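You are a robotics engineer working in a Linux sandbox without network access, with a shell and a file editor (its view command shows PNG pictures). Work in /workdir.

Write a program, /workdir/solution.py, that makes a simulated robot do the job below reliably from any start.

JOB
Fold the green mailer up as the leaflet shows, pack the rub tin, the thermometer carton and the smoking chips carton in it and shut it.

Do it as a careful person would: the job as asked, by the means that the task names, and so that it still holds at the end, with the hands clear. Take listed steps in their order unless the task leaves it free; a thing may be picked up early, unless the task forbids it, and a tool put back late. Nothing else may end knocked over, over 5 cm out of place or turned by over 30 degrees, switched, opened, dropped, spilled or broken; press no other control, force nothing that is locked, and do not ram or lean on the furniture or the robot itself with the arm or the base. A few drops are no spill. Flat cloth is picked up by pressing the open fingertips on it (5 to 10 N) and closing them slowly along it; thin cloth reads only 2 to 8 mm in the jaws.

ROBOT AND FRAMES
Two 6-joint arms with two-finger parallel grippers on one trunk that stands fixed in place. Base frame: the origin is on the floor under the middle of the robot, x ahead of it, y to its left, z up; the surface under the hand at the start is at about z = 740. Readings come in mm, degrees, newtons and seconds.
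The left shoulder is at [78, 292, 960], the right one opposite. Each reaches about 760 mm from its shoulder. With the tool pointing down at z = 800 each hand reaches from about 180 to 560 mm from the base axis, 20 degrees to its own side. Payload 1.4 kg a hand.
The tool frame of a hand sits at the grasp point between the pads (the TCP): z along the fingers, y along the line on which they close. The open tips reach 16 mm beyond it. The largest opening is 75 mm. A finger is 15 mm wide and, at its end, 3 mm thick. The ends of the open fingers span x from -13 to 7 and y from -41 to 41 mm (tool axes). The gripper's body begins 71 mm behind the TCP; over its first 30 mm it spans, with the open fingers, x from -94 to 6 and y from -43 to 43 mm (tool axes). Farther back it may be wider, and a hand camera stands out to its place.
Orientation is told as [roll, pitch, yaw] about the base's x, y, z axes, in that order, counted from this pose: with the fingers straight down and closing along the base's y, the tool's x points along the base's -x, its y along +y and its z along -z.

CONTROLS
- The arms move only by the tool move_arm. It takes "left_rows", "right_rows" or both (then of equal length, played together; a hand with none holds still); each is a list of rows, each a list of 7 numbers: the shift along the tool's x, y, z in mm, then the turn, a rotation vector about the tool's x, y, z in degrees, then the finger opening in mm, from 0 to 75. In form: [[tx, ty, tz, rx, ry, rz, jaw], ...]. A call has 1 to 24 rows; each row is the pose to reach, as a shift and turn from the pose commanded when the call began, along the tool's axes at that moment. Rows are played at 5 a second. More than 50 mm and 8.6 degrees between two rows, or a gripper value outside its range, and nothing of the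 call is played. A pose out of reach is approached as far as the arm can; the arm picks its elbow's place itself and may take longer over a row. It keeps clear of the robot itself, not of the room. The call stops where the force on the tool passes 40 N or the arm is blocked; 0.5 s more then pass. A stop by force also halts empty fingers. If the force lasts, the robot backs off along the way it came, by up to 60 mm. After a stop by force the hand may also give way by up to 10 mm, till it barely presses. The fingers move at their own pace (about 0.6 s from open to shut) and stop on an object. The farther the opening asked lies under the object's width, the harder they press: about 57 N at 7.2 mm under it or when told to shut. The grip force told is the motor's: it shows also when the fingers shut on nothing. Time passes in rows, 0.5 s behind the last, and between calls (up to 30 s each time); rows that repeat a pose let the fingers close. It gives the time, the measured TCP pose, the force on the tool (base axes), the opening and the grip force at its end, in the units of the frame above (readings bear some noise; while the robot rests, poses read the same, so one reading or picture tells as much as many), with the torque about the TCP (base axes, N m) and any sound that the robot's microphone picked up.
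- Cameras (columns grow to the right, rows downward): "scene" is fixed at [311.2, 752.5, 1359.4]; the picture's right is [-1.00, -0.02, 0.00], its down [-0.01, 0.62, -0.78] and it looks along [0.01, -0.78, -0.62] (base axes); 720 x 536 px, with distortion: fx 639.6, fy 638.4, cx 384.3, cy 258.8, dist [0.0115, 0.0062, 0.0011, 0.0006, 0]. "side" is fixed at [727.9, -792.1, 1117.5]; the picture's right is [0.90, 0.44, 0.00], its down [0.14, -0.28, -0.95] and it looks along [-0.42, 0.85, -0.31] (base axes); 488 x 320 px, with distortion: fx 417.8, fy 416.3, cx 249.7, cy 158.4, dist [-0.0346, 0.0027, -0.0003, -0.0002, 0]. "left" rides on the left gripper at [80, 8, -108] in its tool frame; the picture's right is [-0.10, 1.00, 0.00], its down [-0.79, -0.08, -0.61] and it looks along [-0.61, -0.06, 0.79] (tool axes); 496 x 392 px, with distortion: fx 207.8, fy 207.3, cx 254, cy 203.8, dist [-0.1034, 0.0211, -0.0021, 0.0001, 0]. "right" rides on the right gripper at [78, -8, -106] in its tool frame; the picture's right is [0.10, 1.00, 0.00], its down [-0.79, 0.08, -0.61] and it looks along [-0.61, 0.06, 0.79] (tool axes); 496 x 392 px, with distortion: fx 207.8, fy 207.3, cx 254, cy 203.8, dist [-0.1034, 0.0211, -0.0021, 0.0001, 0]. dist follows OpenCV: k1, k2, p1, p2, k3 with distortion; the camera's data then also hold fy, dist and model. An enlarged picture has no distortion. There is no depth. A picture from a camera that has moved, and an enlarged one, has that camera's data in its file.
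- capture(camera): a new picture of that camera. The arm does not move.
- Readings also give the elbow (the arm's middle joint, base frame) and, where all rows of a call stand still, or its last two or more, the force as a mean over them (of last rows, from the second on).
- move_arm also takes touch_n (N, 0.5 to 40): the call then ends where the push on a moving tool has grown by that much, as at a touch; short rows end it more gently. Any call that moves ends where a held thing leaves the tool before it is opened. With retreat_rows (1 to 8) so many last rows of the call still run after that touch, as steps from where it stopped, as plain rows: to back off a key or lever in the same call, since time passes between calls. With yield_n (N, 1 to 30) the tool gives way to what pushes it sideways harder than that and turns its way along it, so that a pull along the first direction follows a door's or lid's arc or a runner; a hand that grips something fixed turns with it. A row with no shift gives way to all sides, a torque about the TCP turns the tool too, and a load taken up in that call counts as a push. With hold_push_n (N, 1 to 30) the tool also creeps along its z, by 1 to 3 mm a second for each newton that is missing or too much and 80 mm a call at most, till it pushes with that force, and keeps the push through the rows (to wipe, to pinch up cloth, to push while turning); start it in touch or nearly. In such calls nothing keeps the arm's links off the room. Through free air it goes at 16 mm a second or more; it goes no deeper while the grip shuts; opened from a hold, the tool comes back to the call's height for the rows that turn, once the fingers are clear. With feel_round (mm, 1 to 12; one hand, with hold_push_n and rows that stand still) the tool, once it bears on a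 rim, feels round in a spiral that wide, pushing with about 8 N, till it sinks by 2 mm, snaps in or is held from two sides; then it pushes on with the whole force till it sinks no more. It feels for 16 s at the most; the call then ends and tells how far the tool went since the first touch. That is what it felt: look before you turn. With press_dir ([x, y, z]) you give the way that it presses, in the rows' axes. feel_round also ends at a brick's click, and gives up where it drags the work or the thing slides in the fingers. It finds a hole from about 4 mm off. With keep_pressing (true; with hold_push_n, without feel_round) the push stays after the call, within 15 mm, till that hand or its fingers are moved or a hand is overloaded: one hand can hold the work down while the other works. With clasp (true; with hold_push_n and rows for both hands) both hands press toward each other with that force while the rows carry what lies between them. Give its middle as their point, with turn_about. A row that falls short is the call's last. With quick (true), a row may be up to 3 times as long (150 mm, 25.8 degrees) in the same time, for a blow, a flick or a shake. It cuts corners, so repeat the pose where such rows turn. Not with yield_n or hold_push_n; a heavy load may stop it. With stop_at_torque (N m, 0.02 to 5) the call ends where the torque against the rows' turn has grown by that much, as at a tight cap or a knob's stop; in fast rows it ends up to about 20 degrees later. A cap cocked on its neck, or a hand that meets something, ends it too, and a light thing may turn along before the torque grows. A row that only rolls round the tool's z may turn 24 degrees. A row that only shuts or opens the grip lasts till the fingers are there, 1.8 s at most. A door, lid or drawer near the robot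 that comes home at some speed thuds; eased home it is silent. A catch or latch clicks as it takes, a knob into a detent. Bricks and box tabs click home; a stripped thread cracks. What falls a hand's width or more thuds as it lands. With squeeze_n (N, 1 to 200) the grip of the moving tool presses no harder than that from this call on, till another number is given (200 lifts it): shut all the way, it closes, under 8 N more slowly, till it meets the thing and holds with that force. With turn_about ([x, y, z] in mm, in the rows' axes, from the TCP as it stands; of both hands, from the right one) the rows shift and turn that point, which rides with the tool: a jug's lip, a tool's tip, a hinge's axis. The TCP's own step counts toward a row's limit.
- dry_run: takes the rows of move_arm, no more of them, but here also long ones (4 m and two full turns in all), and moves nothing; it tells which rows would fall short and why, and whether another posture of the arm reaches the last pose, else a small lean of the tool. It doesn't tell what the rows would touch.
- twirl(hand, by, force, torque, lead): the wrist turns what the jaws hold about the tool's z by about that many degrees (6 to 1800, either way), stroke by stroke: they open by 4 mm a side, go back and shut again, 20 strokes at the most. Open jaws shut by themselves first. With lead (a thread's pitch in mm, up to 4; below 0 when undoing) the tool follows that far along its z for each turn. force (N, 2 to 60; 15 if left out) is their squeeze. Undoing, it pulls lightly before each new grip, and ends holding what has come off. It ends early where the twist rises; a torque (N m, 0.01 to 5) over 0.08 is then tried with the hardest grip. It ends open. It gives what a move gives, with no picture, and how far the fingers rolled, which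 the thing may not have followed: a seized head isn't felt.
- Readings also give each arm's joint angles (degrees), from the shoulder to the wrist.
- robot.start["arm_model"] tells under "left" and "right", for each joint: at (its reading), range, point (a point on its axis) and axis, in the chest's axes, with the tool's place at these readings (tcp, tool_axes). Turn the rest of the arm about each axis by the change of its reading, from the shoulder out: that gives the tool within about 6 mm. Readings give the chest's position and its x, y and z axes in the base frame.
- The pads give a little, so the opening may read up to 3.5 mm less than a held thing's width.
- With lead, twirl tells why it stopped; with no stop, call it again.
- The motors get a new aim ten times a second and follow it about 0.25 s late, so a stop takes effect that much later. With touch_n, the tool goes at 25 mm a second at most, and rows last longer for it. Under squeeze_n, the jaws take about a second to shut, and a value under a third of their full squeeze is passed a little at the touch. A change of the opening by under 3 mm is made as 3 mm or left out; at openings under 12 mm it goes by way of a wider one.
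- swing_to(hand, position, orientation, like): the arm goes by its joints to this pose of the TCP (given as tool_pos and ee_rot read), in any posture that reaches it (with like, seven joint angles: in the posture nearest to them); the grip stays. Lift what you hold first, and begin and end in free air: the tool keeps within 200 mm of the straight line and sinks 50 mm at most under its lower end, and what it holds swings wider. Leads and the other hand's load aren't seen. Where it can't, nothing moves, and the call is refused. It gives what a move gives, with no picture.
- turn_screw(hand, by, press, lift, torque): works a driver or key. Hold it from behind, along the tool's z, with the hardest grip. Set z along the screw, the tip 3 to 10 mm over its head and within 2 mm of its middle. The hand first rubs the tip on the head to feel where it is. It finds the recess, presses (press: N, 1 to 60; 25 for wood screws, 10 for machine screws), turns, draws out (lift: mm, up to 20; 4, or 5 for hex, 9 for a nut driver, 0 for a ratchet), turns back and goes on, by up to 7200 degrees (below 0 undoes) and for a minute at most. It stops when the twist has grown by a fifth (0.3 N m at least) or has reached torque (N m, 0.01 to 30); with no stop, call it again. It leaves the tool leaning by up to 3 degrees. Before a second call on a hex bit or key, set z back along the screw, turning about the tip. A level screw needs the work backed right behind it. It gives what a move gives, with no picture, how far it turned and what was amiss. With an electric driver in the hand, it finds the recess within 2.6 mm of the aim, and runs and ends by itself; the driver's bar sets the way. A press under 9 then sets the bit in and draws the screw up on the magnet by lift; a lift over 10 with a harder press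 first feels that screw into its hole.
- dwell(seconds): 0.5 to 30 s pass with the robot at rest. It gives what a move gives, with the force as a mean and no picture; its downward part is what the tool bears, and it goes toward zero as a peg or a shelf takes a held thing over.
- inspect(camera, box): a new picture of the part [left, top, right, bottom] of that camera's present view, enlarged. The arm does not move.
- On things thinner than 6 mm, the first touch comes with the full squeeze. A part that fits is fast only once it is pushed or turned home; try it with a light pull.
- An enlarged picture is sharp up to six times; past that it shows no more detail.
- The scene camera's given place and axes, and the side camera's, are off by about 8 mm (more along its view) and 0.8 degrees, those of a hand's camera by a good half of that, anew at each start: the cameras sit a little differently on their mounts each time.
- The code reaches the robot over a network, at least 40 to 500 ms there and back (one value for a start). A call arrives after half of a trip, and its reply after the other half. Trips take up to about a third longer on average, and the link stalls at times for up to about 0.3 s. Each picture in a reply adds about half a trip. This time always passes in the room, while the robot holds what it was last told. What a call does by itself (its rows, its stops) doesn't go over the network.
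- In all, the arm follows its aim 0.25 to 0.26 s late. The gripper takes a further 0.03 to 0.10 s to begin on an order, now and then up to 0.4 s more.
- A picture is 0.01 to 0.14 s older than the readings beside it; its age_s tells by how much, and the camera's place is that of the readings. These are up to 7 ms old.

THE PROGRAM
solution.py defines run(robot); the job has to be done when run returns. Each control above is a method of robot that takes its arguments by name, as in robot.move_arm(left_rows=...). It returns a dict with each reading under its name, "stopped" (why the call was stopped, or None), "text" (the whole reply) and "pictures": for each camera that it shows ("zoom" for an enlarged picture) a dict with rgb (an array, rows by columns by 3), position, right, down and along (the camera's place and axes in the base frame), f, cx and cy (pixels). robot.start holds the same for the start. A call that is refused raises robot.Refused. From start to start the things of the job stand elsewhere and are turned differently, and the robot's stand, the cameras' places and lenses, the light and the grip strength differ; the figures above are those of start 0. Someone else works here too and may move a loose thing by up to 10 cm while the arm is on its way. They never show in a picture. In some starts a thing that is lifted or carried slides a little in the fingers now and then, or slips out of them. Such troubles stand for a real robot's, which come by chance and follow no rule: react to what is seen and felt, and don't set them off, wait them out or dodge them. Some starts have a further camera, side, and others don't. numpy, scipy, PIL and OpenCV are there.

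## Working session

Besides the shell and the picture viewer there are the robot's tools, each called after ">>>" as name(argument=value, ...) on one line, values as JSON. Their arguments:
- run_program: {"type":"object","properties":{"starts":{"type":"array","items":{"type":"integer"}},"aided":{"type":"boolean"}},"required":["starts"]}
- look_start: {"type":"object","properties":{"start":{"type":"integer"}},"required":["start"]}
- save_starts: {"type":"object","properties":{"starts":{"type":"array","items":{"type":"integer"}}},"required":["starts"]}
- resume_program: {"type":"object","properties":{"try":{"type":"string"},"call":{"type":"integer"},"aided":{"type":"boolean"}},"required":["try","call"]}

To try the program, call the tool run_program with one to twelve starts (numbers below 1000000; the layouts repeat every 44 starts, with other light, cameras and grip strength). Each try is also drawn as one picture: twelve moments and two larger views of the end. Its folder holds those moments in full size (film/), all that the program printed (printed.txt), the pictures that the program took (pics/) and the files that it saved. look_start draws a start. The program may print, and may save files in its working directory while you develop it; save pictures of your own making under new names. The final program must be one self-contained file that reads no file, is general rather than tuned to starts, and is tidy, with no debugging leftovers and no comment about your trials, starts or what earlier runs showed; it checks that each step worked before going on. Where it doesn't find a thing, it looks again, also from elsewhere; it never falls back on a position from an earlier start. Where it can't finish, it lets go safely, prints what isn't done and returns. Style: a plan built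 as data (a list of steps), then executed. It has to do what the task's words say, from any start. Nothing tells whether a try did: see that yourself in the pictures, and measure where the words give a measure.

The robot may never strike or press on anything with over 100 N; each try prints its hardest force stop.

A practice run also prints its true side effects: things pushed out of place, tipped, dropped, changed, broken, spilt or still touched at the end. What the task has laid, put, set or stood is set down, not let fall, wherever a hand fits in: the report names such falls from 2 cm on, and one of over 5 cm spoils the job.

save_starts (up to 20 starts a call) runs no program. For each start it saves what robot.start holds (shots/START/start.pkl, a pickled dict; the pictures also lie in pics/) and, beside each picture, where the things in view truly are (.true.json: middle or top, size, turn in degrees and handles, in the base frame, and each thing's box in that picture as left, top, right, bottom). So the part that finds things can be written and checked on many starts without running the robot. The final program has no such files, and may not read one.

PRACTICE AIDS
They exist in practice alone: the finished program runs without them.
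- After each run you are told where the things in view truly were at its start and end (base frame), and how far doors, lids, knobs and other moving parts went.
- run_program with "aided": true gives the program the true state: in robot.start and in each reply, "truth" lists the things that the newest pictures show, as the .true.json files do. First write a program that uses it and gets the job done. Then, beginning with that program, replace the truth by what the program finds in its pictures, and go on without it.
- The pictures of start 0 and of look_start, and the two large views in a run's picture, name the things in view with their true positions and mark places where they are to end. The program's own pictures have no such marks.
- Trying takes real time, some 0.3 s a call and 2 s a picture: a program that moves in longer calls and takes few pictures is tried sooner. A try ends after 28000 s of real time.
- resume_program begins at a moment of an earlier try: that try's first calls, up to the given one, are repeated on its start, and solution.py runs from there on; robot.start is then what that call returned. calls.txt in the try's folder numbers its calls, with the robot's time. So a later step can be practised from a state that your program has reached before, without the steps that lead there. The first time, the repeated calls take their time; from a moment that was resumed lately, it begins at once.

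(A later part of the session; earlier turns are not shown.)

```bash
cd /workdir && cat exp/rig.py
```

```text
DIG=0
LOG=open('log.txt','a')
def log(*a): print(*a,file=LOG,flush=True)
TIP=np.array([0.5,0,16.]); PT=np.array([6.5,0,16.])
def cs(a): return np.cos(np.radians(a)),np.sin(np.radians(a))
def hand(p,az,tilt,xaz,pt=TIP):
    R=rot([-np.sin(np.radians(az)),np.cos(np.radians(az)),0],-tilt)@rot('z',xaz)@R0
    return pose(np.array(p,float)-R@np.array(pt,float),R)
def lean(p,ax,ay,xaz,pt=PT,last='x'):
    """fingers lean by ax toward +X and by ay toward +Y; the turn about the axis `last` is made last."""
    a,b=rot('x',ay),rot('y',-ax); R=(a@b if last=='x' else b@a)@rot('z',xaz)@R0
    return pose(np.array(p,float)-R@np.array(pt,float),R)
def shifted(T,d): return pose(T[:3,3]+d,T[:3,:3])
def steps(A,T,step,turn): return max(1,int(np.ceil(max(np.linalg.norm(A[:3,3]-T[:3,3])/step,np.linalg.norm(rv(A[:3,:3].T@T[:3,:3]))/turn))))
class Way:
    def __init__(s,T,F=None,pt=TIP,jaw=None,M=0): s.T,s.F,s.pt,s.jaw,s.M=T,F,pt,jaw,M
def things(r):
    th=r.get('truth',[]); th=th['things'] if isinstance(th,dict) else th
    return {t['name']:t for t in th}
def short(n): return ''.join(w[0] for w in n.split()[2:])
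class Rig:
    def __init__(s,robot,state):
        s.r=robot; s.last=robot.start; s.dp={h:np.zeros(3) for h in SG}; s.A={}; s.TA={}; s.goal={}; s.k=0
        s.__dict__.update({k:(dict((h,np.array(x) if np.ndim(x) else x) for h,x in v.items()) if isinstance(v,dict) else np.array(v)) for k,v in state.items()})
        s.B[2,3]=740; s.bias={h:np.zeros(3) for h in SG}
    def save(s,name):
        st={k:({h:np.array(x).tolist() for h,x in v.items()} if isinstance(v,dict) else v.tolist()) for k,v in s.__dict__.items() if k in('off','X','B','cmd','jaw','dp','A','TA')}
        open(name+'.state','w').write('STATE='+repr(st)+'\n'); log('SAVED',name,'t',s.last.get('time'))
    def true(s,h): return shifted(fk(h,joints(s.last,h)+s.off[h]),s.dp[h])
    def now(s,h): return np.linalg.inv(s.B)@s.true(h)
    def here(s,h,pt=TIP): return (s.now(h)@np.r_[pt,1])[:3]
    def aim(s,h,w):
        T=shifted(s.B@shifted(w.T,s.bias[h]),-s.dp[h]); q=ik(h,T)
        if q is None: raise RuntimeError(f'{h} out of reach {T[:3,3]}')
        if w.F is not None:
            P=T[:3,3]+T[:3,:3]@w.pt; F=s.B[:3,:3]@np.array(w.F,float)
            q=q+np.degrees(np.array([np.cross(a,P-p)@F/1000+a[2]*w.M for p,a in fk(h,q,True)[1]])/[75,75,75,12,10,9])
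        q=q-s.off[h]
        if (q<LIM[:,0]+1).any() or (q>LIM[:,1]-1).any(): raise RuntimeError(f'{h} limit {T[:3,3]} {q}')
        return fk(h,q)
    def to(s,left=None,right=None,step=35,turn=7.5,jaw=None,hold=0,**kw):
        paths={}; s.goal=getattr(s,'goal',{})
        for h,ws in (('left',left),('right',right)):
            if ws is None: continue
            A=s.cmd[h]; j=s.jaw[h] if jaw is None else jaw; out=[]
            for w in (ws if isinstance(ws,list) else [ws]):
                w=w if isinstance(w,Way) else Way(w); T=s.aim(h,w); j1=j if w.jaw is None else w.jaw; s.goal[h]=w.T
                k=max(1,int(np.ceil(max(np.linalg.norm(A[:3,3]-T[:3,3])/step,np.linalg.norm(rv(A[:3,:3].T@T[:3,:3]))/turn,np.abs(ik(h,A)-ik(h,T)).max()/10))))
                out+=[(interp(A,T,(i+1)/k),j+(j1-j)*(i+1)/k) for i in range(k)]; A,j=T,j1
            paths[h]=out
        n=max(map(len,paths.values()))+hold
        for p in paths.values(): p+=[p[-1]]*(n-len(p))
        while paths:
            a={}
            for h,p in paths.items():
                inv=np.linalg.inv(s.cmd[h]); a[h+'_rows']=[[*map(float,(inv@T)[:3,3]),*map(float,rv((inv@T)[:3,:3])),float(j)] for T,j in p[:24]]
            s.last=s.r.move_arm(**a,**kw); cut=s.last['stopped'] or ' '.join(l for l in s.last['text'].split('\n') if 'out of reach' in l)
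            for l in s.last['text'].split('\n'):
                if any(t in l for t in('click','thud','sound','heard')): log('   >>',l[:150]); s.clicks=getattr(s,'clicks',0)+('click' in l)
            for h,p in paths.items(): s.cmd[h],s.jaw[h]=p[:24][-1]
            if not cut: paths={h:p[24:] for h,p in paths.items() if p[24:]}; continue
            log('STOP',cut[:170]); old=dict(s.cmd); s.cmd={h:read_pose(s.last,h) for h in SG}
            if 'left the tool' not in cut: open('stops.txt','a').write(s.last['text']+'\n\n'); raise RuntimeError(cut)
            n=len(next(iter(paths.values()))); i=min(n-1,int(cut.split('row ')[1].split()[0]))
            paths={h:paths[h][i:] if h in paths else [(old[h],s.jaw[h])]*(n-i) for h in SG}
            k=max(steps(s.cmd[h],p[0][0],15,7) for h,p in paths.items())
            paths={h:[(interp(s.cmd[h],p[0][0],j/k),p[0][1]) for j in range(1,k)]+p for h,p in paths.items()}
        return s.last
    def settle(s,h):
        M=read_pose(s.last,h); E=np.linalg.inv(s.cmd[h])@M; log('  settle',h,E[:3,3],rv(E[:3,:3]))
        if np.linalg.norm(E[:3,3])>4 or np.linalg.norm(rv(E[:3,:3]))>1.5: s.cmd[h]=M
    def exact(s,h,T,pt=TIP,tol=1.,axes=(1,1,1),jaw=None):
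        s.bias[h]=np.zeros(3)
        for k in range(4):
            s.to(**{h:T},hold=2,jaw=jaw); e=(s.here(h,pt)-(T@np.r_[pt,1])[:3])*axes
            if np.linalg.norm(e)<tol: break
            if k<3: s.bias[h]=np.clip(s.bias[h]-e*(1 if k==0 else .7),[-12,-12,-5],12)
        log('  exact',k,e,s.bias[h]); s.bias[h]=np.zeros(3)
    def rel(s,h,pt=TIP):
        p=s.here(h,pt); F=np.array(s.last.get(h+'_mean force',s.last[h+'_wrist_force']))@s.B[:3,:3]; G=getattr(s,'goal',{}).get(h,s.now(h))
        i=lambda v:','.join(str(int(round(x))) for x in v); return f"{h[0]} {i(p)} e {i(p-(G@np.r_[pt,1])[:3])} F {i(F)} w{s.last[h+'_width']:.0f}"
    def truth(s,r):
        o=''
        for n,t in things(r).items():
            if n=='green mailer': o=f"M{[int(v) for v in t['centre']]} y{t['yaw']:.0f} t{t['tilt']}"+o
            elif 'now' in t:
                s.TA[short(n)]=t['now']
                if abs(t['now'])>1.5: o+=f" {short(n)}={t['now']:.{DIG}f}"
        return o
    def pic(s,*a,**k): pass
    def ang(s,cam='scene'): return s.truth(s.r.capture(camera=cam))
    def look(s,*cams,pt=TIP,slack=(6,2),**free):
        vs=[]; tr=[]
        for c in cams:
            r=s.r.capture(camera=c); p=r['pictures'][c]; s.last=r if 'left_joint angles' in r else s.last; tr.append(s.truth(r))
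            vs.append(View(p,s.true(c)@s.X[c],(s.true(c)@np.r_[pt,1])[:3]) if c in SG else View(p,camT(p),s.B[:3,3],(10,1)))
        f=fit_model(vs,s.B,s.A,free,slack,(20,12,6,3,1.5,.8))
        log('  look',cams,f['n'],f['of'],'dB',f['B'][:2,3]-s.B[:2,3],round(rv(s.B[:3,:3].T@f['B'][:3,:3])[2],1),' '.join(f"{n}={f['ang'][n]:.0f}~{f['sd'][n]:.0f}" for n in free),*[(D@np.r_[v.pivot,1])[:3]-v.pivot for D,v in zip(f['D'],vs)],'|',max(tr,key=len))
        if f['n']>80:
            s.B,s.A=f['B'],f['ang']
            for c,D,v in zip(cams,f['D'],vs):
                if c in SG: s.dp[c]=s.dp[c]+(D@np.r_[v.pivot,1])[:3]-v.pivot
        return f
def press(b,h,H,P=24,jaw=0,top=60,z=5,pt=PT):
    b.to(**{h:H(top)},jaw=jaw); b.to(**{h:H(z+4)},hold=1); b.to(**{h:Way(H(z),[0,0,-4],pt)},step=4); b.to(**{h:Way(H(z),[0,0,-P],pt)},step=10,hold=1); log('  press',b.rel(h,pt))
def lift(b,h,up=50,d=(0,0)):
    T=b.goal.get(h,b.now(h)); b.to(**{h:shifted(T,[0,0,8])},step=12); b.to(**{h:shifted(T,[*d,up])})
def pinch(b,h,E,az,xaz,upto,gap=3.,P=24,S=7,**free):
    u=np.r_[cs(az),0]; sg=np.sign(np.r_[cs(xaz+90),0]@u)
    OU=np.array([.5,37.5*sg,16]); IN=np.array([.5,-39*sg,16]); p=np.r_[E,0]+gap*u
    O=lambda z: hand([p[0],p[1],z],az,-4,xaz,OU)
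    q=p-76.3*u
    I=lambda t,f,pt=IN: Way(hand([q[0],q[1],5.5],az,t,xaz,IN),[0,0,-f],pt)
    b.to(**{h:O(45)},jaw=75)
    for k in range(4):
        b.to(**{h:O(14)},hold=3,jaw=75); b.look(h,pt=OU,slack=(15,4),**free)
        b.exact(h,O(8),OU,axes=(1,1,0))
        b.to(**{h:[I(-3.5,0,TIP),I(-3.5,4,TIP)]},hold=1,step=4); b.to(**{h:I(-3,12,TIP)},hold=1,step=6); t0=np.degrees(np.arcsin(b.now(h)[:3,2]@u)); log('  down',b.rel(h,IN),b.here(h,OU),t0); t0=t0-.5-.7*k
        b.to(**{h:I(t0,P)},hold=1,step=10)
        b.to(**{h:I(t0,P)},hold=1,jaw=45,squeeze_n=S); log('  shut',b.rel(h,IN))
        if b.last[h+'_width']>66: break
        b.to(**{h:I(t0,0)},step=10)
    b.to(**{h:[I(t,P) for t in np.arange(3,upto+1,3)]},hold=1,turn=4); log('  pinch',b.rel(h,IN),b.ang(h))
    b.to(**{h:I(upto,6)},jaw=75,hold=1)
def W(a,r=195,x=52):
    c,s=cs(a); az=np.interp(a,[13,90,170],[155,165,178]); tilt=np.interp(a,[13,90,130,170],[60,60,45,30]); xaz=np.interp(a,[13,70,130,170],[75,90,150,178])
    T=hand([0,0,0],az,tilt,xaz); k=T[:3,2]@[0,-s,c]; d=6+max(0,-k)/abs(T[0,2])*22
    return hand([x,51.5+r*c+d*s,max(7,1.5+r*s-d*c)],az,tilt,xaz)
def FW(a,ft=3.4,fr=None,out=0,x=20):
    c,s=cs(a); er=np.array([0,-c,s]); n=np.array([0,s,c]); k=np.clip((a-65)/15,0,1)
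    C=np.array([3,-3.8,11+6*k]); fr=np.interp(a,[15,60],[2.5,0]) if fr is None else fr
    return Way(lean(np.array([x,-51.5,1.5])+(71.5-8*k+out)*er-1.5*n,-28,np.interp(a,[10,90],[22,15]),180,C),ft*n-fr*er,C)
def hold(b,h,x=215,P=26):
    sg=SG[h]; press(b,h,lambda z: lean([-sg*x,0,z],33*sg,0,90-90*sg),P=P,jaw=66)
def support(R,n,jaw=0):
    d=n@R; return np.array([.5+6*np.tanh(3*d[0]),(3.3+jaw/2)*np.tanh(3*d[1]),17.5])
def mirror(w):
    M=np.diag([-1.,1,1]); N=np.diag([1.,-1,1])
    return Way(pose(M@w.T[:3,3],M@w.T[:3,:3]@N),None if w.F is None else M@np.array(w.F,float),N@w.pt,w.jaw)
def side(h,w):
    if isinstance(w,list): return [side(h,x) for x in w]
    w=w if isinstance(w,Way) else Way(w); return w if h=='right' else mirror(w)
def key(t,K): K=np.array(K,float); return [np.interp(t,K[:,0],K[:,i]) for i in range(1,K.shape[1])]
def poke(p,n,o,f=0,gap=0):
    R=hand([0,0,0],*o)[:3,:3]; pt=support(R,n); return Way(pose(p-gap*n-R@pt,R),f*n,pt)
def EAR(sy,a,f=2.5,gap=0,r=37,z=22,up=0):
    c,s=cs(a); e=np.array([c,-sy*s,0]); n=np.array([-s,-sy*c,0])
    o=key(a,[(0,120,32,18),(70,150,26,18),(140,180,24,18)] if sy<0 else [(0,183,63,100),(70,165,57,75),(140,150,60,60)])
    return poke(np.array([90,sy*53,z+up])+r*e-1.5*n,n,o,f,gap)
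def bear(b,h,sy,f=24,top=158):
    def polar(): p=b.here(h,PT); y=p[1]*sy-51.5; return p,np.hypot(y,p[2]-1.5),np.degrees(np.arctan2(p[2]-1.5,y))
    p,r,a=polar(); T=b.now(h)
    for F in np.arange(6,f+1,3):
        c,s=cs(min(top,a+4)); d=np.array([0,-sy*s*.7,c]); d/=np.linalg.norm(d)
        b.to(**{h:Way(shifted(T,np.array([p[0],sy*(51.5+r*c),1.5+r*s])-p),F*d,PT)},hold=1,step=8); a=polar()[2]; log('  bear',F,round(a),b.rel(h,PT),b.ang(h))
        if a>top: break
    b.to(**{h:b.now(h)},step=10)
ROLL=[(0,5,4,49,60,0,0),(1,16,12,49,58,0,0),(2,35,15,49,52,5,0),(3,60,15,48,42,12,0),(4,86,17,48,32,20,40),(5,90,52,48,24,26,72),(6,90,92,49,16,28,0),(7,90,120,51,7,28,0),(8,90,145,53,0,28,0),(9,90,165,55,-5,28,0),(10,90,180,57,-7,28,0)]
def strip_point(al,be,r):
    u=lambda a: np.array([cs(a)[0],0,cs(a)[1]]); e=u(al+be); n=u(al+be+90)
    return np.array([93.2,0,1.5])+71.1*u(al)+7*u(al+be/3)+r*e-1.5*n,e,n
def SW(t,f=1,y=0):
    al,be,r,tilt,ay,jaw=key(t,ROLL); p,e,n=strip_point(al,be,r); p[1]=y
    p=p-max(0,69.3-r)*np.tan(np.radians(max(0,90-tilt-al-be)))*n
    if t>5: X=94.7+np.interp(t,[5,6,7,10],[30,4,-2,-2]); jaw=min(72,(X-p[0])/cs(tilt)[0] if tilt>0 else (X-p[0])*cs(tilt)[0]-(72-p[2])*cs(tilt)[1])
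    R=lean([0,0,0],-tilt,ay,90,last='y')[:3,:3]; pt=np.array([np.interp(t,[1,4],[.5,5]),jaw/2+1.7+1.7*np.tanh(3*n@R[:,1]),17.5])
    F=np.interp(t,[3,5],[1.6,2.5])*n+np.interp(t,[2,3,5,6,8],[-1.5,0,0,1,0])*e if t<=6 else np.array([np.interp(t,[6,8],[-1,0]),0,-3.5])
    return Way(pose(p-R@pt,R),F*f,pt,jaw)
def under(b,h,o):
    U=lambda x,z: side(h,lean([x,0,z],-60,0,90,TIP,last='y')); T=b.goal[o]; c=np.array([-93.*SG[o]*1.,0,0])
    def tipped(a): R=rot('y',-a*SG[o]); return pose(c-R@c,R)@T
    b.to(**{o:[T,tipped(4.5),tipped(9)]},step=8); b.to(**{h:[U(275,90),U(265,12)]},jaw=0,hold=1,squeeze_n=40); log('tipped',b.ang(h)); b.pic(az=-90,el=8,at=(90,0,80),fov=450)
    b.to(**{h:U(220,9)},hold=1,step=15); b.to(**{o:[tipped(4.5),T,Way(T,[0,0,-14],(np.linalg.inv(T)@[-90*SG[o],b.at,0,1])[:3])]},step=8,hold=1)
def follow(b,h):
    T=b.true(h); T0,B0=b.ref; p,p0=[(X@np.r_[PT,1])[:3] for X in (T,T0)]; R=rot('z',1.15*rv(T[:3,:3]@T0[:3,:3].T)[2])
    b.B=pose(np.r_[(p+R@(B0[:3,3]-p0))[:2],740],R@B0[:3,:3])
def on(A,n,x,y,z=0):
    F=frames(A)[n]; return (F@[x,y,z,1])[:3],F[:3,2]
def go(b,h,w,**k): return b.to(**{h:side(h,w)},**k)
def clamp(b,h,P=18,x=50,z=48,tilt=30):
    def H(a,up=0,f=0):
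        p,_=on({'fw':a},'fw',x,-50-z,1.5); return Way(lean(p+[0,0,up],-tilt,90-a,180,TIP,'x'),[0,0,-f])
    a=b.A['fw']; go(b,h,H(a,60),jaw=40); go(b,h,H(a),hold=1); go(b,h,H(a),jaw=0,squeeze_n=25,hold=3); go(b,h,[H(88),H(88,0,P)],step=6,hold=1); b.A['fw']=88
def unclamp(b,h,up=60):
    T=b.goal.get(h,b.now(h)); b.to(**{h:T},step=8); b.to(**{h:T},jaw=30,hold=2); b.to(**{h:shifted(T,[0,0,up])})

def EA(sy,a,wall,f=2.3,gap=0,r=38,up=0):
    n='rbe' if sy>0 else 'rfe'; p,n=on({PANELS[n][0]:wall,n:a},n,90+r,sy*(51.5+np.interp(a,[0,60,140],[22,23,22] if sy>0 else [18,18,18])))
    w=poke(p+[0,0,up],n,key(a,[(0,178,58,100),(70,165,57,80),(170,130,56,48)] if sy>0 else [(0,120,32,18),(70,150,26,18),(170,200,20,18)]),f,gap)
    if sy>0: w.F=w.F-[0,0,f*np.interp(a,[30,90],[0,.5])]
    return w
def ear(b,h,sy,top=168):
    w=b.A['bw' if sy>0 else 'fw']; a0=min(0,b.A.get(h[0]+('be' if sy>0 else 'fe'),0)); W=lambda a: np.interp(a,[0,60],[w,max(w,88)])
    go(b,h,[hand([200,20,90],165,45,85),EA(1,a0,w,0,18,r=80,up=10)] if sy>0 else [hand([170,-50,100],150,25,30),EA(-1,a0,w,0,18,up=55)],jaw=0); go(b,h,EA(sy,a0,w,0,18),hold=1)
    for t0,t1 in ((a0,110),(110,top)) if sy>0 else ((a0,top),): go(b,h,[EA(sy,t,W(t),np.interp(t,[100,150],[2.3,3])) for t in np.linspace(t0,t1,int((t1-t0)/10)+1)],step=10,hold=1); log('ear',t1,b.rel(h),b.ang(h))
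    go(b,h,[EA(sy,t,W(t),0) for t in np.linspace(top,70,7)],step=15); go(b,h,hand([160,5,40],165,55,80) if sy>0 else EA(-1,62,w,0,3,up=70))
def earclamp(b,h,P=12,to=88):
    def H(a,up=0,f=0):
        p,_=on({'bw':a,'rbe':90},'rbe',90+24,51.5+26); T=lean(p+[0,-.5*up,up],0,a-45,90,TIP); return Way(T,[0,0,-f],(np.linalg.inv(T)@[90,45,0,1])[:3])
    a=b.A['bw']; go(b,h,H(a,75),jaw=40); go(b,h,H(a),hold=1); go(b,h,H(a),jaw=0,squeeze_n=30,hold=3); go(b,h,[H(to),H(to,0,P)],step=6,hold=1); b.A['bw']=to

def drag(b,h,goal,P=5,end=26):
    G=b.goal[h]; b.to(**{h:Way(G,[0,0,-P],PT)},hold=1,step=15); T=b.now(h); B0=b.B; D=np.linalg.inv(B0)@goal; p=(T@np.r_[PT,1])[:3]; v=(D@np.r_[p,1])[:3]-p; a=rv(D[:3,:3])[2]
    at=lambda c: shifted(pose(p-rot('z',c[2])@p,rot('z',c[2]))@G0,[c[0],c[1],0]); G0=shifted(G,(p-(G@np.r_[PT,1])[:3])*[1,1,0])
    want=np.r_[v[:2],a]; got=np.zeros(3); c=np.zeros(3); u=want/(np.linalg.norm(want*[1,1,.87])+1e-6); F=.3*(P+1)*np.r_[u[:2],0]+[0,0,-P]; M=.3*(P+2)*.05*.87*u[2]
    for i in range(6):
        e=want-got
        if np.linalg.norm(e[:2])<4 and abs(e[2])<2: break
        k=int(max(2,np.linalg.norm(e[:2])/12,abs(e[2])/3)); b.to(**{h:[Way(at(c+t*e),F,PT,M=M) for t in np.linspace(0,1,k+1)]},hold=2,step=15); c=c+e
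        N=b.now(h); got=np.r_[((N@np.r_[PT,1])[:3]-p)[:2],rv(N[:3,:3]@T[:3,:3].T)[2]]; log('  drag',got,'of',want,b.rel(h,PT))
    b.to(**{h:[Way(at(got),[0,0,-P],PT),Way(at(got),[0,0,-end],PT)]},hold=1,step=15)
    b.B=B0@shifted(pose(p-rot('z',got[2])@p,rot('z',got[2])),[got[0],got[1],0]); b.goal[h]=np.linalg.inv(b.B)@B0@at(got)
def place(x,y=0,yaw=-90): return pose([x,y,740],rot('z',yaw))

def wallclamp(b,h,P=18):
    def H(up=0,f=0): return Way(lean([90,-24,46+up],0,50-up*.2,90,TIP),[0,0,-f])
    go(b,h,H(70),jaw=45); go(b,h,H(),hold=1); go(b,h,H(),jaw=0,squeeze_n=15,hold=3); go(b,h,H(0,P),step=6,hold=1); b.at=-20
def TK(A,a,out=0,r=40,slant=55,flip=1,x=48):
    F=frames(dict(A,tf=a))['tf']; R=F[:3,:3]@rot('z',slant)@np.array([[0,0,-1.],[-flip,0,0],[0,flip,0]])
    return pose((F@[x,222.2+r,1.5,1])[:3]-R@(TIP+[0,0,out]),R)
def TP(A,a,f=0,gap=0,r=50):
    p,n=on(dict(A,tf=a),'tf',35,222.2+r); az=np.interp(a,[40,140],[172,135]); w=poke(p,n,(az,np.interp(a,[40,140],[50,55]),az),f,gap)
    w.F=w.F+f*np.interp(a,[60,110],[.6,0])*frames(dict(A,tf=a))['tf'][:3,1]*-1; return w
def tuck(b,h,top=138):
    A=dict(b.A); G=lambda a,out=0: TK(dict(A,l=A.get('l',0)+np.interp(a,[0,60],[0,-8])),a,out,slant=45)
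    go(b,h,G(0,70),jaw=40); go(b,h,G(0),hold=1); go(b,h,G(0),jaw=0,squeeze_n=25,hold=3); log('grasp',b.rel(h),b.ang('scene')); b.pic(az=0,at=(0,0,120))
    go(b,h,[G(a) for a in np.linspace(0,86,13)],hold=1); log('bent',b.rel(h),b.ang('scene')); b.pic(az=0,at=(0,0,120))
    go(b,h,[G(a) for a in np.linspace(86,44,6)]); go(b,h,G(44),jaw=40,hold=2); go(b,h,G(44,65)); b.A['tf']=42
    go(b,h,[Way(shifted(TP(A,42,0,22).T,[40,0,45]),jaw=0),TP(A,42,0,22)],hold=2); b.look('scene',l=6,tf=10); A=dict(b.A); a0=A['tf']; log('rest',b.ang('scene'))
    go(b,h,[TP(A,a,np.interp(a,[a0,90],[0,3.8])) for a in np.linspace(a0,top,12)],step=12,hold=1); log('pushed',b.rel(h),b.ang('scene')); b.pic(az=0,at=(0,0,120))
    go(b,h,[TP(A,a,np.interp(a,[70,top],[0,3])) for a in np.linspace(top,60,7)]+[shifted(TP(A,60).T,[110,0,20])],step=15); b.A['tf']=74; log('tuck',b.ang('scene'))
def WG(A,a,f=0,gap=0,r=43,out=0):
    p,n=on(dict(A,rlw=a),'rlw',82+r,168,1.5); L=frames(A)['l']; p=p-n*(4+gap)
    jaw=58 if a<100 else np.clip(-((p-(L@[0,168,0,1])[:3])@-L[:3,2])+np.interp(a,[100,130,170],[12,3,-1.5]),9,58)
    R=L[:3,:3]@rot('x',-90)@hand([0,0,0],np.interp(a,[0,100],[172,180]),78,np.interp(a,[0,100],[172,180]))[:3,:3]; pt=np.array([.5,(jaw/2+1.6)*-np.sign(R[1,1]),16])
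    return Way(pose(p+[out,0,out*.3]-R@pt,R),f*n,pt,jaw)
def wing(b,h,top=170):
    A=dict(b.A); a0=min(0,A.get(h[0]+'lw',0)); go(b,h,[WG(A,a0,0,-30,out=60),WG(A,a0,0,14,out=45),WG(A,a0,0,14)],hold=1,squeeze_n=15)
    for t0,t1 in ((a0,90),(90,130),(130,top)): go(b,h,[WG(A,t,np.interp(t,[110,140],[2.8,0])) for t in np.linspace(t0,t1,int((t1-t0)/10)+1)],step=10,hold=2); log('wing',b.rel(h),b.ang(h)); b.pic(az=-30,at=(0,0,100))
    go(b,h,[WG(A,t,0) for t in np.linspace(150,80,5)]+[WG(A,80,out=70)],step=15); b.A[h[0]+'lw']=90; log('wing',b.ang(h))
def FORK(A,phi,tau,lam,gap=0,f=1,r2=36):
    Fs=frames(dict(A,l=phi,tf=tau)); P2=(Fs['tf']@[0,222.2+r2,0,1])[:3]; R=lean([0,0,0],-20,lam,180)[:3,:3]; j=np.array([0,*cs(lam)]); L=Fs['l']
    C=(L@[0,223.7,0,1])[:3]; n=L[:3,2]; w=max((C-P2)@j+1.5,((C-P2)@n)/(j@n))+gap; sg=np.sign(j@R[:,1])
    pt=np.array([4,-sg*(w/2+.5),17]); return Way(pose(P2-R@pt,R),f*2.2*(n+[0,0,-.5]),pt,min(75,w))
def SHUT(A,phi,r1,f,lam):
    p,n=on(dict(A,l=phi),'l',0,222.2-r1); R=lean([0,0,0],-20,lam,180)[:3,:3]; pt=np.array([5,np.sign(R[1,1])*38.5,17.5]); return Way(pose(p-R@pt,R),f*n,pt,75)
def shut(b,h):
    A=dict(b.A); p0,t0=A.get('l',0),A['tf']; w=FORK(A,p0,t0-8,8,10,0); go(b,h,[Way(shifted(w.T,[110,-20,20]),jaw=w.jaw),Way(shifted(w.T,[0,0,20]),jaw=w.jaw),w],hold=1,squeeze_n=30)
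    K=[(0,p0,t0,8,10,0),(1,p0+4,104,8,6,1),(2,20,114,8,3,1),(3,35,117,8,0,1),(4,50,117,20,0,1),(5,64,114,32,0,1)]
    for t in range(5): go(b,h,[FORK(A,*key(x,K)) for x in np.linspace(t,t+1,4)[1:]],step=10,hold=1); log('fork',t+1,b.rel(h),b.ang(h)); b.pic(az=0,el=5,at=(0,0,100),fov=330)
    for phi,f in ((66,3),(78,4),(88,6),(90,12),(90,22),(90,0)): go(b,h,SHUT(A,phi,30,f,30),step=8,hold=1); log('shut',phi,f,b.rel(h),b.ang(h))
    b.pic(az=0,el=5,at=(0,0,100),fov=330); lift(b,h,90); log(b.ang(h))

def tips_px(p,X,g):
    out=[]
    for sy in (-1,1):
        u=project(p,X,[6,38.5*sy,16])[0]
        x0,y0=int(u[0])-25,int(u[1])-25
        w=cv2.resize(g[y0:y0+65,x0:x0+51],None,fx=4,fy=4,interpolation=cv2.INTER_CUBIC)
        thr=0.5*(np.percentile(w[-60:],10)+np.percentile(w[:60],50))
        lab,n=ndi.label(w<thr); ids,c=np.unique(lab[-1][lab[-1]>0],return_counts=True)
        m=lab==ids[c.argmax()]; ys,xs=np.nonzero(m); t=ys.min()
        out.append([x0+(xs[ys<t+6].mean()+.5)/4-.5,y0+t/4-.5])
    return np.array(out)
def fresh(robot):
    r=robot.start; return dict(B=np.eye(4),off={h:np.zeros(6) for h in SG},cmd={h:read_pose(r,h) for h in SG},jaw={h:75. for h in SG},X={h:np.linalg.inv(read_pose(r,h))@camT(r['pictures'][h]) for h in SG})
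def calibrate(s,B0):
    s.B=np.eye(4); views=[]; c=B0[:3,3]; gs={h:[] for h in SG}
    for k,(dx,dy,z,tilt,daz,dr) in enumerate([(20,130,170,15,0,0),(0,100,110,30,-45,-30),(10,90,100,25,45,40),(-10,120,70,10,0,0)]):
        a={}
        for h,sg in SG.items():
            p=np.array([c[0]+dx,c[1]+sg*dy,740+z]); az=np.degrees(np.arctan2(p[1]-300*sg,p[0]-60))
            for extra in range(0,40,3):
                T=hand(p,az+daz*sg*(1-extra/60),tilt+extra,az+dr*sg)
                if margin(h,T)>6: break
            a[h]=T
        s.to(**a,hold=3,step=45,turn=8,jaw=75)
        for h in SG:
            p=s.r.capture(camera=h)['pictures'][h]; q=joints(s.last,h)
            T,n,info=fit_cam(p,np.linalg.inv(B0)@fk(h,q+[0,-2,1,-2,0,0])@s.X[h]); gs[h].append(p['rgb'].astype(np.float32).max(2))
            if n>300: views.append((h,q,T))
    tp={h:tips_px(p,s.X[h],np.max(gs[h],0)) for h in SG}
    def res(x):
        B=B0@twist([x[0],x[1],0,0,0,x[2]]); R=[]
        for i,h in enumerate(SG):
            o=x[3+12*i:9+12*i]; m=x[9+12*i:15+12*i]; X=s.X[h]@twist(m)
            R+=[*((o-[0,-2,1,-2,0,0])/[.5,1,1.5,1.5,1,2]),*(m[:3]/4),*(m[3:]/.45)]
            R+=list(((project(p,X,[[6.3,-39.1,16],[6.3,39.1,16]])-tp[h])/.4).ravel())
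            for hh,q,T in views:
                if hh==h:
                    E=np.linalg.inv(fk(h,q+o))@B@T@np.linalg.inv(X); R+=[*(E[:3,3]/.9),*(rv(E[:3,:3])/.3)]
        return np.array(R)
    f=least_squares(res,np.zeros(27),loss='soft_l1'); x=f.x
    s.B=B0@twist([x[0],x[1],0,0,0,x[2]])
    for i,h in enumerate(SG): s.off[h]=x[3+12*i:9+12*i]; s.X[h]=s.X[h]@twist(x[9+12*i:15+12*i])
    log('cal',len(views),x,'rms',round(np.std(f.fun),2),round(np.abs(f.fun).max(),1))
def truthB(r):
    m=things(r)['green mailer']; return pose([*m['centre'][:2],740],rot('z',m['yaw']))
```

```bash
cd /workdir && for f in exp/e22.py exp/e25.py exp/e28.py exp/lid.py exp/e30.py; do echo "=== $f"; cat $f; done; cat mkx.sh mk.sh lg.sh lgs.sh env.py util.py
```

```text
=== exp/e22.py
MUTE=r'[LR](tip|mid).\|(fw|base|.iw)'
def park(b,h): go(b,h,lean([175,-30,135],-15,0,160),hold=3)
def ears(b):
    for h,o in (('right','left'),('left','right')):
        b.look(o,fw=5); clamp(b,o); log('clamp',b.rel(o)); b.look(h,bw=5,l=3,**{h[0]+'fe':10,h[0]+'be':10})
        ear(b,h,1); ear(b,h,-1); park(b,h); b.A.update({h[0]+'fe':88,h[0]+'be':85}); b.look(h,bw=5)
        unclamp(b,o); park(b,o); b.A['fw']=86; b.save('ears'+h[0])
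def roll(b,h,o):
    b.look(o,fw=5,bw=8,l=3); earclamp(b,o); log('earclamp',b.rel(o),b.ang(o)); b.pic(az=180); b.at=45; under(b,h,o); b.save('under'+h[0]); t0=.3
    for t in (2,4,5,6,7,8,9,10):
        ws=side(h,[SW(x) for x in np.arange(t,t0,-1/3)[::-1]]); b.to(**{h:ws},step=14,hold=1); t0=t; log(t,b.rel(h,ws[-1].pt),b.ang(h))
        if t in(6,9): log(b.ang('scene'))
    T=ws[-1].T; b.save('rolled'); b.to(**{h:T},jaw=0,hold=3,squeeze_n=8); log(b.rel(h),b.ang(h))
    for fx,fz in ((0,8),(0,16),(6,16),(6,24),(0,0)): b.to(**{h:Way(T,[-SG[h]*fx,0,-fz])},step=5,hold=1); log(fx,fz,b.rel(h),b.ang(h))
    b.to(**{h:b.now(h)},jaw=40,hold=2); lift(b,h,90); park(b,h); log(b.ang(h),'|',b.ang('scene')); b.save('side'+h[0])
def rest(b):
    lift(b,'left',70); park(b,'left'); ears(b); roll(b,'right','left')
def pinches(b):
    b.to(left=lean([-210,0,110],30,0,0),right=lean([130,-60,90],0,0,150))
    pinch(b,'right',[108,-120],-90,180,36); b.to(right=[shifted(b.goal['right'],[5,10,25]),hand([150,0,70],0,0,180)],step=15); b.A['fw']=13
    b.look('left',fw=4); hold(b,'left'); log(b.ang('right')); b.save('g')
    pinch(b,'right',[108,120],90,180,48,fw=3)
    b.to(right=[shifted(b.goal['right'],[5,-15,25]),hand([170,40,70],120,48,130)],step=15); b.A['bw']=13; b.save('h')
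def walls(b):
    b.to(right=[hand([185,150,70],160,60,75),hand([125,245,50],155,60,75),W(6,x=105)],jaw=0,hold=2); b.look('right',bw=5); b.ref=b.true('left'),b.B
    b.to(right=[W(2.5,x=100),W(2.5,x=60)],step=12); log(b.ang('right'))
    for a0,a1 in ((7,50),(50,95),(95,130)): b.to(right=[W(t,x=np.interp(t,[10,40],[60,48])) for t in np.linspace(a0,a1,7)],step=20,hold=1); follow(b,'left'); log(b.rel('right'),b.B[:2,3],b.ang('right'))
    b.to(right=[W(a,r,x) for a,r,x in ((128,160,48),(130,125,45),(135,80,40))],step=15,hold=1); log(b.rel('right'),b.ang('right'))
    bear(b,'right',1,15)
    b.to(right=[W(t,90,45) for t in (140,125,110)]+[W(100,150),W(90),W(75)],step=25); b.to(right=W(75,x=175)); b.to(right=lean([170,-10,150],-15,0,170),hold=3); b.A.update(bw=85,rbe=-10,lbe=-10)
    b.look('right','scene',fw=3,bw=8,l=8,rbe=8,lbe=8)
    drag(b,'left',place(405,5)); log(b.ang('right')); b.look('right','scene',fw=3,bw=3); b.save('i'); x=-10
    a0=b.A['fw']; w=FW(a0,out=8,x=x); b.to(right=[shifted(w.T,[40,0,90]),shifted(w.T,[0,0,20])],hold=2); b.look('right',fw=2,bw=3); a0=max(7,b.A['fw']); w=FW(a0,out=8,x=x)
    b.exact('right',w.T,w.pt); b.to(right=FW(a0,0,x=x),step=5,hold=1)
    for t0,t1 in ((a0,50),(50,130)): b.to(right=[FW(t,np.interp(t,[a0,a0+25,50,90],[1,4.5,4.5,3]),x=np.interp(t,[80,130],[x,-10])) for t in np.linspace(t0,t1,11)[1:]],step=10,hold=1); log(b.rel('right',PT),b.ang('right')); b.pic()
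    bear(b,'right',-1,21)
    b.to(right=[FW(t,0,x=-10) for t in np.linspace(135,70,6)],step=15); b.to(right=lean([60,-85,120],-28,15,180)); b.to(right=lean([150,-10,130],-15,0,170),hold=3); b.A.update(fw=85,rfe=-20,lfe=-20)
    b.look('right','scene',fw=8,bw=8,l=8,rfe=8,lfe=8,rbe=8,lbe=8)
    b.save('k')
def run(robot):
    b=Rig(robot,STATE); pinches(b); walls(b); rest(b)
=== exp/e25.py
DIG=1
def trial(b,h,E,az,xaz,name,upto,S=8,P=30,gap=2.5,pre=0):
    u=np.r_[cs(az),0]; sg=np.sign(np.r_[cs(xaz+90),0]@u)
    OU=np.array([.5,37.5*sg,16]); IN=np.array([.5,-39*sg,16]); p=np.r_[E,0]+gap*u
    O=lambda z: hand([p[0],p[1],z],az,-3,xaz,OU)
    q=p-76.3*u
    I=lambda t,f,pt=IN: Way(hand([q[0],q[1],5.5],az,t,xaz,IN),[0,0,-f],pt)
    b.to(**{h:O(14)},hold=3,jaw=75); b.look(h,pt=OU,slack=(15,4),**{name:2})
    b.exact(h,O(8),OU,axes=(1,1,0))
    b.to(**{h:[I(-3,0,TIP),I(-3,4,TIP),I(-3,12,TIP)]},hold=1,step=4); t0=np.degrees(np.arcsin(b.now(h)[:3,2]@u))
    b.to(**{h:I(t0-pre,P)},hold=2,step=10); o=f'{name} pre{pre} t0 {t0:.1f} {b.rel(h,IN)}:'
    for ts,s in (([0,0,0],4),([1,2,3,4,5],4),([5,5,7,9],S),(np.arange(12,upto+1,3),S)):
        if len(ts)==0: break
        b.to(**{h:[I(t0-pre+t,P) for t in ts]},hold=1,jaw=50,squeeze_n=s); b.truth(b.last)
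        o+=f" {np.degrees(np.arcsin(b.now(h)[:3,2]@u))-t0:.1f}:w{b.last[h+'_width']:.1f}:{b.TA.get(name,0):.0f}"
    log(o,'g',b.last[h+'_gripper_force'])
    if upto<12: b.to(**{h:I(t0+2,P)},hold=1); b.to(**{h:I(t0+2,3)},jaw=75,hold=1); b.to(**{h:O(20)})
    else: b.to(**{h:I(t0+upto,6)},jaw=75,hold=1); b.to(**{h:shifted(b.goal[h],np.array([5,0,25])-12*u)},step=15); b.A[name]=13
def run(robot):
    b=Rig(robot,fresh(robot)); calibrate(b,truthB(robot.start)); b.to(left=lean([-210,0,110],30,0,0),right=lean([130,-60,90],0,0,150))
    for pre in (0,1,-1): trial(b,'right',[108,-120],-90,180,'fw',9,pre=pre)
    trial(b,'right',[108,-120],-90,180,'fw',39)
    b.to(right=hand([110,0,60],0,0,180))
    for pre in (0,1,-1): trial(b,'right',[108,120],90,180,'bw',9,pre=pre)
    trial(b,'right',[108,120],90,180,'bw',51,S=9)
=== exp/e28.py
def roll(b,h,o):
    b.look(o,fw=3,bw=3,l=3); clamp(b,o); log('clamp',b.rel(o),b.ang(o)); b.at=-50
    G=b.goal[o]; b.to(**{o:G},step=8); B0=b.B; b.B=place(430); b.to(**{o:G},step=10,hold=2); b.to(**{o:Way(G,[0,0,-14])},step=8,hold=1); b.look(h,'scene',slack=(10,4),fw=2,bw=2,liw=2,low=2)
    b.goal[o]=np.linalg.inv(b.B)@place(430)@G
    under(b,h,o); t0=.3
    for t in (4,7,10):
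        ws=side(h,[SW(x) for x in np.arange(t,t0,-1/3)[::-1]]); b.to(**{h:ws},step=14,hold=1); t0=t; log(t,b.rel(h,ws[-1].pt),b.ang(h))
    T=ws[-1].T; b.to(**{h:T},jaw=0,hold=3,squeeze_n=8); log(b.rel(h),b.ang(h))
    b.to(**{h:Way(T,[0,0,-8])},step=5,hold=1); b.to(**{h:T},jaw=40,hold=2); lift(b,h,90,(0,-30)); park(b,h); log(b.ang(h)); b.A.update({h[0]+'ow':90,h[0]+'wt':82,h[0]+'iw':98})
    unclamp(b,o); park(b,o)
def run(robot):
    b=Rig(robot,STATE)
    if 'low' not in b.A:
        b.cmd={h:read_pose(b.last,h) for h in SG}; b.A.update(row=90,rwt=82,riw=98,fw=88,bw=88); unclamp(b,'left',80); park(b,'left'); roll(b,'left','right'); b.save('box')
    if 'tf' not in b.A or b.A['tf']<20: b.look('left','scene',l=4,bw=2,tf=3); tuck1(b,'left'); park(b,'left'); b.save('t1')
    if 'rlw' not in b.A: b.look('left','right',l=4,tf=6); wings(b,165); park(b,'left','right'); b.save('w2')
    b.look('right','scene',l=6,tf=10,rlw=5,llw=5); shut(b,'right')
=== exp/lid.py
MUTE=r'[fb]e\|.(ow|wt|iw)|base\||thermo|smoking\|rub|rub\|smok|bw\|.[iw][wt]|fw\|.[iw][wt]'
def park(b,*hs): b.to(**{h:side(h,lean([185,-40,150],-15,0,160)) for h in hs},hold=4); [b.settle(h) for h in hs]
def both(b,w,**k): return b.to(left=side('left',w),right=side('right',w),**k)
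def tuck1(b,h,top=82):
    A=dict(b.A); G=lambda a,out=0,f=0: Way(TK(dict(A,l=A.get('l',0)+np.interp(a,[0,60],[0,-2])),a,out,slant=45),f*np.array([0,.35,-1]))
    go(b,h,G(0,70),jaw=40); go(b,h,G(0),hold=1); go(b,h,G(0),jaw=0,squeeze_n=25,hold=3); log('grasp',b.rel(h),b.ang('scene'))
    for a0,a1 in((0,30),(30,top)): go(b,h,[G(a,0,np.interp(a,[0,15],[2,5])) for a in np.linspace(a0,a1,int((a1-a0)/7))],hold=1); log('bent',b.rel(h),b.ang('scene'))
    b.pic(az=0,at=(0,0,120))
    go(b,h,[G(a,0,np.interp(a,[42,top],[0,5])) for a in np.linspace(top,42,7)]); go(b,h,G(42),jaw=40,hold=2); go(b,h,G(42,65)); b.A["tf"]=40; log('rest',b.ang(h))
def WK(A,a,out=0,f=0,slant=20):
    F=frames(dict(A,rlw=a))['rlw']; R=F[:3,:3]@rot('z',slant)@np.array([[0,0,-1.],[-1,0,0],[0,1,0]])
    return Way(pose((F@[122,176,1.5,1])[:3]-R@(TIP+[0,0,out]),R),[0,0,-f])
def WG(A,a,f=0,gap=0,r=43,out=0):
    p,n=on(dict(A,rlw=a),'rlw',82+r,168,0); L=frames(A)['l']; p=p-n*(1.5+gap); d=(p-(L@[0,168,0,1])[:3])@L[:3,2]
    jaw=np.clip(d+np.interp(a,[90,120,170],[12,3,-2]),7,58) if a>=90 else 56
    R=L[:3,:3]@rot('x',-90)@hand([0,0,0],180,78,180)[:3,:3]; pt=np.array([.5,(jaw/2+1.6)*-np.sign(R[1,1]),17])
    return Way(pose(p+[out,0,out*.3]-R@pt,R),[-f,0,-.3*f],pt,jaw)
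def wings(b,top=172):
    A=dict(b.A); both(b,WK(A,0,60),jaw=40); both(b,WK(A,0),hold=1); both(b,WK(A,0),jaw=0,squeeze_n=20,hold=3); log('grasp',b.rel('left'),b.rel('right'),b.ang('scene')); b.pic(az=-90,at=(0,0,100),fov=600)
    both(b,[WK(A,a,f=1) for a in np.linspace(0,94,14)],hold=1); log('bent',b.rel('left'),b.rel('right'),b.ang('scene')); b.pic(az=-90,at=(0,0,100),fov=600)
    both(b,[WK(A,a) for a in np.linspace(94,48,7)]); both(b,WK(A,48),jaw=30,hold=2); both(b,WK(A,48,50)); log('rest',b.ang('scene'))
    both(b,WG(A,46,out=45),hold=2); b.look('left','right',l=4,rlw=6,llw=6); A=dict(b.A); both(b,WG(A,46,0,6),hold=1,squeeze_n=15)
    for t0,t1 in ((46,90),(90,130),(130,top)): both(b,[WG(A,t,np.interp(t,[46,90,130,150,170],[0,2.8,3.5,3,0])) for t in np.linspace(t0,t1,6)],step=10,hold=2); log('wing',b.rel('left'),b.rel('right'),b.ang('scene')); b.pic(az=-60,el=40,at=(0,0,100))

    both(b,[WG(A,t,0) for t in np.linspace(160,90,6)]+[WG(A,90,out=70)],step=15); b.A.update(rlw=92,llw=92); log('wings',b.ang('scene'))
def items():
    B=sim.body('base')
    for i,n in enumerate(('thermometer carton','smoking chips carton','rub tin')):
        a=sim.m.joint(n).qposadr[0]; sim.d.qpos[a:a+3]=(B@[0,5,11.2+16.1*i,1])[:3]/1000; sim.d.qpos[a+3:a+7]=sim.d.qpos[3:7]
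    sim.run(.3)

def along(phi,f): return f*np.array([0,cs(phi)[1],-cs(phi)[0]])
def FK(A,phi,tau,r2,lam,w,F,ax=-35):
    Fs=frames(dict(A,l=phi,tf=tau)); P2=(Fs['tf']@[0,222.2+r2,0,1])[:3]; R=lean([0,0,0],ax,lam,180)[:3,:3]; sg=np.sign(R[1,1])
    pt=np.array([5,-sg*(w/2+np.interp(phi+tau,[70,130],[2,0])),17.5]); return Way(pose(P2-R@pt,R),np.array(F,float),pt,w)
def RK(A,phi,r1,lam,w,F,ax=-35):
    p,n=on(dict(A,l=phi),'l',0,222.2-r1); R=lean([0,0,0],ax,lam,180)[:3,:3]; pt=np.array([5,np.sign(R[1,1])*(w/2+.3),17.5]); return Way(pose(p-R@pt,R),np.array(F,float),pt,w)
def span(r1,tau,c): return 3.2+r1*cs(tau)[1]/cs(180-tau-c)[0]

def shut(b,h,r2=47,W0=41,D=22.5):
    A=dict(b.A); p0,t0=A.get('l',0),A['tf']; V=dict(az=0,el=5,at=(0,0,100),fov=330); o='left'
    w=FK(A,p0,t0-12,r2,16,72,[0,0,0]); go(b,h,[Way(shifted(w.T,[110,0,35]),jaw=w.jaw),Way(shifted(w.T,[0,3,25]),jaw=w.jaw),w],hold=1,squeeze_n=15); log('near',b.ang(h))
    K=[(0,p0,t0,16,0,-30,72),(1,p0+4,t0+15,14,2,-22,72),(2,p0+6,80,10,3,-4,68),(3,p0+6,104,6,3,2,60)]
    def P(t): phi,ta,lam,f,d,j=key(t,K); return FK(A,phi,ta,r2,lam,j,along(d,f))
    go(b,h,[P(t) for t in np.linspace(0,3,10)],step=10,hold=2); log('push',b.rel(h,P(3).pt),b.ang(h)); b.pic(**V)
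    def depth(w): p=b.here(h,w.pt); return 99.7-np.hypot(p[1]-51.5,p[2]-72.5)
    d=D-6; W=lambda d,w: RK(A,p0+7,d,p0+7,w,[0,0,-3])
    go(b,h,[W(d-4,52),W(d,W0+4)],step=5,hold=2)
    for k in range(4):
        e=D-depth(W(d,W0+4)); log('depth',d,e,b.ang(h))
        if abs(e)<1.5: break
        d+=np.clip(e,-6,6); go(b,h,W(d,W0+4),hold=2,step=4)
    go(b,h,W(d,W0),hold=2); b.A.update(l=p0+7,tf=120); b.look(o,'scene',l=5,tf=8); log('wedge',b.rel(h,W(d,W0).pt)); b.pic(**V)
    G=lambda phi,f=4,r=d,w=W0: RK(A,phi,r,phi,w,[0,0,-f])
    for a0,a1 in((p0+7,33),(33,57)): go(b,h,[G(a,np.interp(a,[10,25],[3,4])) for a in np.linspace(a0,a1,6)],step=8,hold=2); log('turn',a1,b.rel(h,G(a1).pt),b.ang(h)); b.pic(**V)
    b.A['l']=56; b.look(o,'scene',l=6,tf=8,slack=(10,3)); A=dict(b.A); phi=A['l']
    def S(phi,f,up=0): p,n=on(dict(A,l=phi),'l',-48,222.2-30); return Way(lean(p+[0,0,up+2.5],25,10,0,TIP+[0,0,1.5]),[0,0,-f])
    b.to(left=[S(phi,0,45),S(phi,0,6)],jaw=0,hold=1); b.to(left=S(61,4),step=4,hold=2); log('second',b.rel(o),b.ang(o)); b.pic(**V)
    def O(r,w): w=G(phi,0,r,w); return Way(shifted(w.T,frames(A)['l'][:3,2]*-2),jaw=w.jaw)
    b.to(right=[O(14,W0+3),O(4,W0+5),O(-12,W0+5)],step=8,hold=1); log('let go',b.rel(o),b.ang(o)); b.pic(**V)
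    b.to(right=shifted(O(-12,50).T,[60,-30,50])); park(b,h); b.save('in')
    for phi,f in ((75,4),(86,5),(90,10),(90,0)): b.to(left=S(phi,f),step=6,hold=1); log('shut',phi,f,b.rel(o),b.ang(o)); f==10 and b.r.dwell(seconds=25)
    b.pic(**V); lift(b,o,90); park(b,o); log(b.ang(o)); b.r.dwell(seconds=30); log(b.ang(o))
=== exp/e30.py
DIG=1
def run(robot):
    b=Rig(robot,STATE); o='left'; b.look('right',l=3,tf=3); A=dict(b.A)
    def S(phi,f,up=0,r=30,x=-48): p,n=on(dict(A,l=phi),'l',x,222.2-r); return Way(lean(p+[0,0,up+2.5],25,10,0,TIP+[0,0,1.5]),[0,0,-f])
    for T,f,r in ((0,8,30),(0,8,30),(30,8,30),(120,8,30),(5,30,6),(5,30,92)):
        b.to(left=[S(70,0,12,r,-20),S(75,3,0,r,-20),S(90,6,0,r,-20),S(90,f,0,r,-20)] if r<50 else [S(70,0,25,r,-20),S(90,0,4,r,-20),S(90,f,0,r,-20)],step=10,hold=1); a=b.ang(o)
        for k in range(int(np.ceil(T/30))): b.r.dwell(seconds=min(30,T))
        b.to(left=[S(90,2,0,r,-20),S(75,0,0,r,-20),S(60,0,20,r,-20)],step=8,hold=3); log(T,f,r,a,'|',b.ang(o))
    b.r.dwell(seconds=30); log(b.ang(o))
#!/bin/bash
# usage: mkx.sh statefile expfile
cd /workdir; ./mk.sh exp/base.py exp/kin.py exp/vis.py exp/model.py exp/fit.py exp/rig.py "$@" && python3 mock.py | tail -${N:-8}
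#!/bin/bash
cat "$@" > solution.py; python3 -m py_compile solution.py
#!/bin/bash
cd /workdir; d=$(ls -d runs/* | tail -1); echo $d
python3 - $d ${1:-200} <<'P'
import sys,re
d=sys.argv[1]; calls=[l.split() for l in open(d+'/calls.txt')]
for l in open(d+'/log.txt'):
    l=re.sub(r'\[ +','[',re.sub(r'(?<=\S)  +',' ',l.rstrip()))
    if l.startswith('SAVED'):
        t=float(l.split()[-1]); c=[c[0] for c in calls if abs(float(c[1])-t)<.051]; l+=' call '+(c[-1] if c else '?')
    print(l[:int(sys.argv[2])])
P
#!/bin/bash
# usage: lgs.sh [grep -v pattern] [width]: logs of all starts of the last run
cd /workdir; n=$(ls runs | tail -1 | cut -d_ -f1)
for d in runs/${n}_*; do echo "== $d"; grep -v "${1:-^$}" $d/log.txt | sed 's/  */ /g; s/\[ /[/g' | cut -c1-${2:-170}; done
import os
for _f in ('base','kin','vis','model','fit','rig'):
    _s=open(f'/workdir/exp/{_f}.py').read().replace("open('log.txt','a')","open('/tmp/log.txt','a')"); exec(_s)
import json, numpy as np, cv2, pickle, glob
from PIL import Image
def loadpic(path):
    path=path.replace('.png','').replace('.json','')
    d=json.load(open(path+'.json'))
    for k in ('position','right','down','along','dist'):
        if k in d: d[k]=np.array(d[k],float)
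    d['rgb']=np.array(Image.open(path+'.png').convert('RGB'))
    return d
def camK(p):
    return np.array([[p['f'],0,p['cx']],[0,p.get('fy',p['f']),p['cy']],[0,0,1.]]), np.array(p.get('dist',np.zeros(5)),float)
def camT(p):
    R=np.stack([p['right'],p['down'],p['along']],1); u,_,vt=np.linalg.svd(R)
    T=np.eye(4); T[:3,:3]=u@vt; T[:3,3]=p['position']; return T
def proj(p,P,T=None):
    T=camT(p) if T is None else T
    K,d=camK(p); Q=(np.asarray(P,float).reshape(-1,3)-T[:3,3])@T[:3,:3]
    x,y=Q[:,0]/Q[:,2],Q[:,1]/Q[:,2]; r2=x*x+y*y
    k=1+d[0]*r2+d[1]*r2*r2+d[4]*r2**3
    xd=x*k+2*d[2]*x*y+d[3]*(r2+2*x*x); yd=y*k+d[2]*(r2+2*y*y)+2*d[3]*x*y
    return np.stack([K[0,0]*xd+K[0,2],K[1,1]*yd+K[1,2]],1)
def truth(s):
    th={}
    for f in glob.glob(f'shots/{s}/pics/*.true.json'):
        for t in json.load(open(f))['things']: th[t['name']]=t
    return th
```

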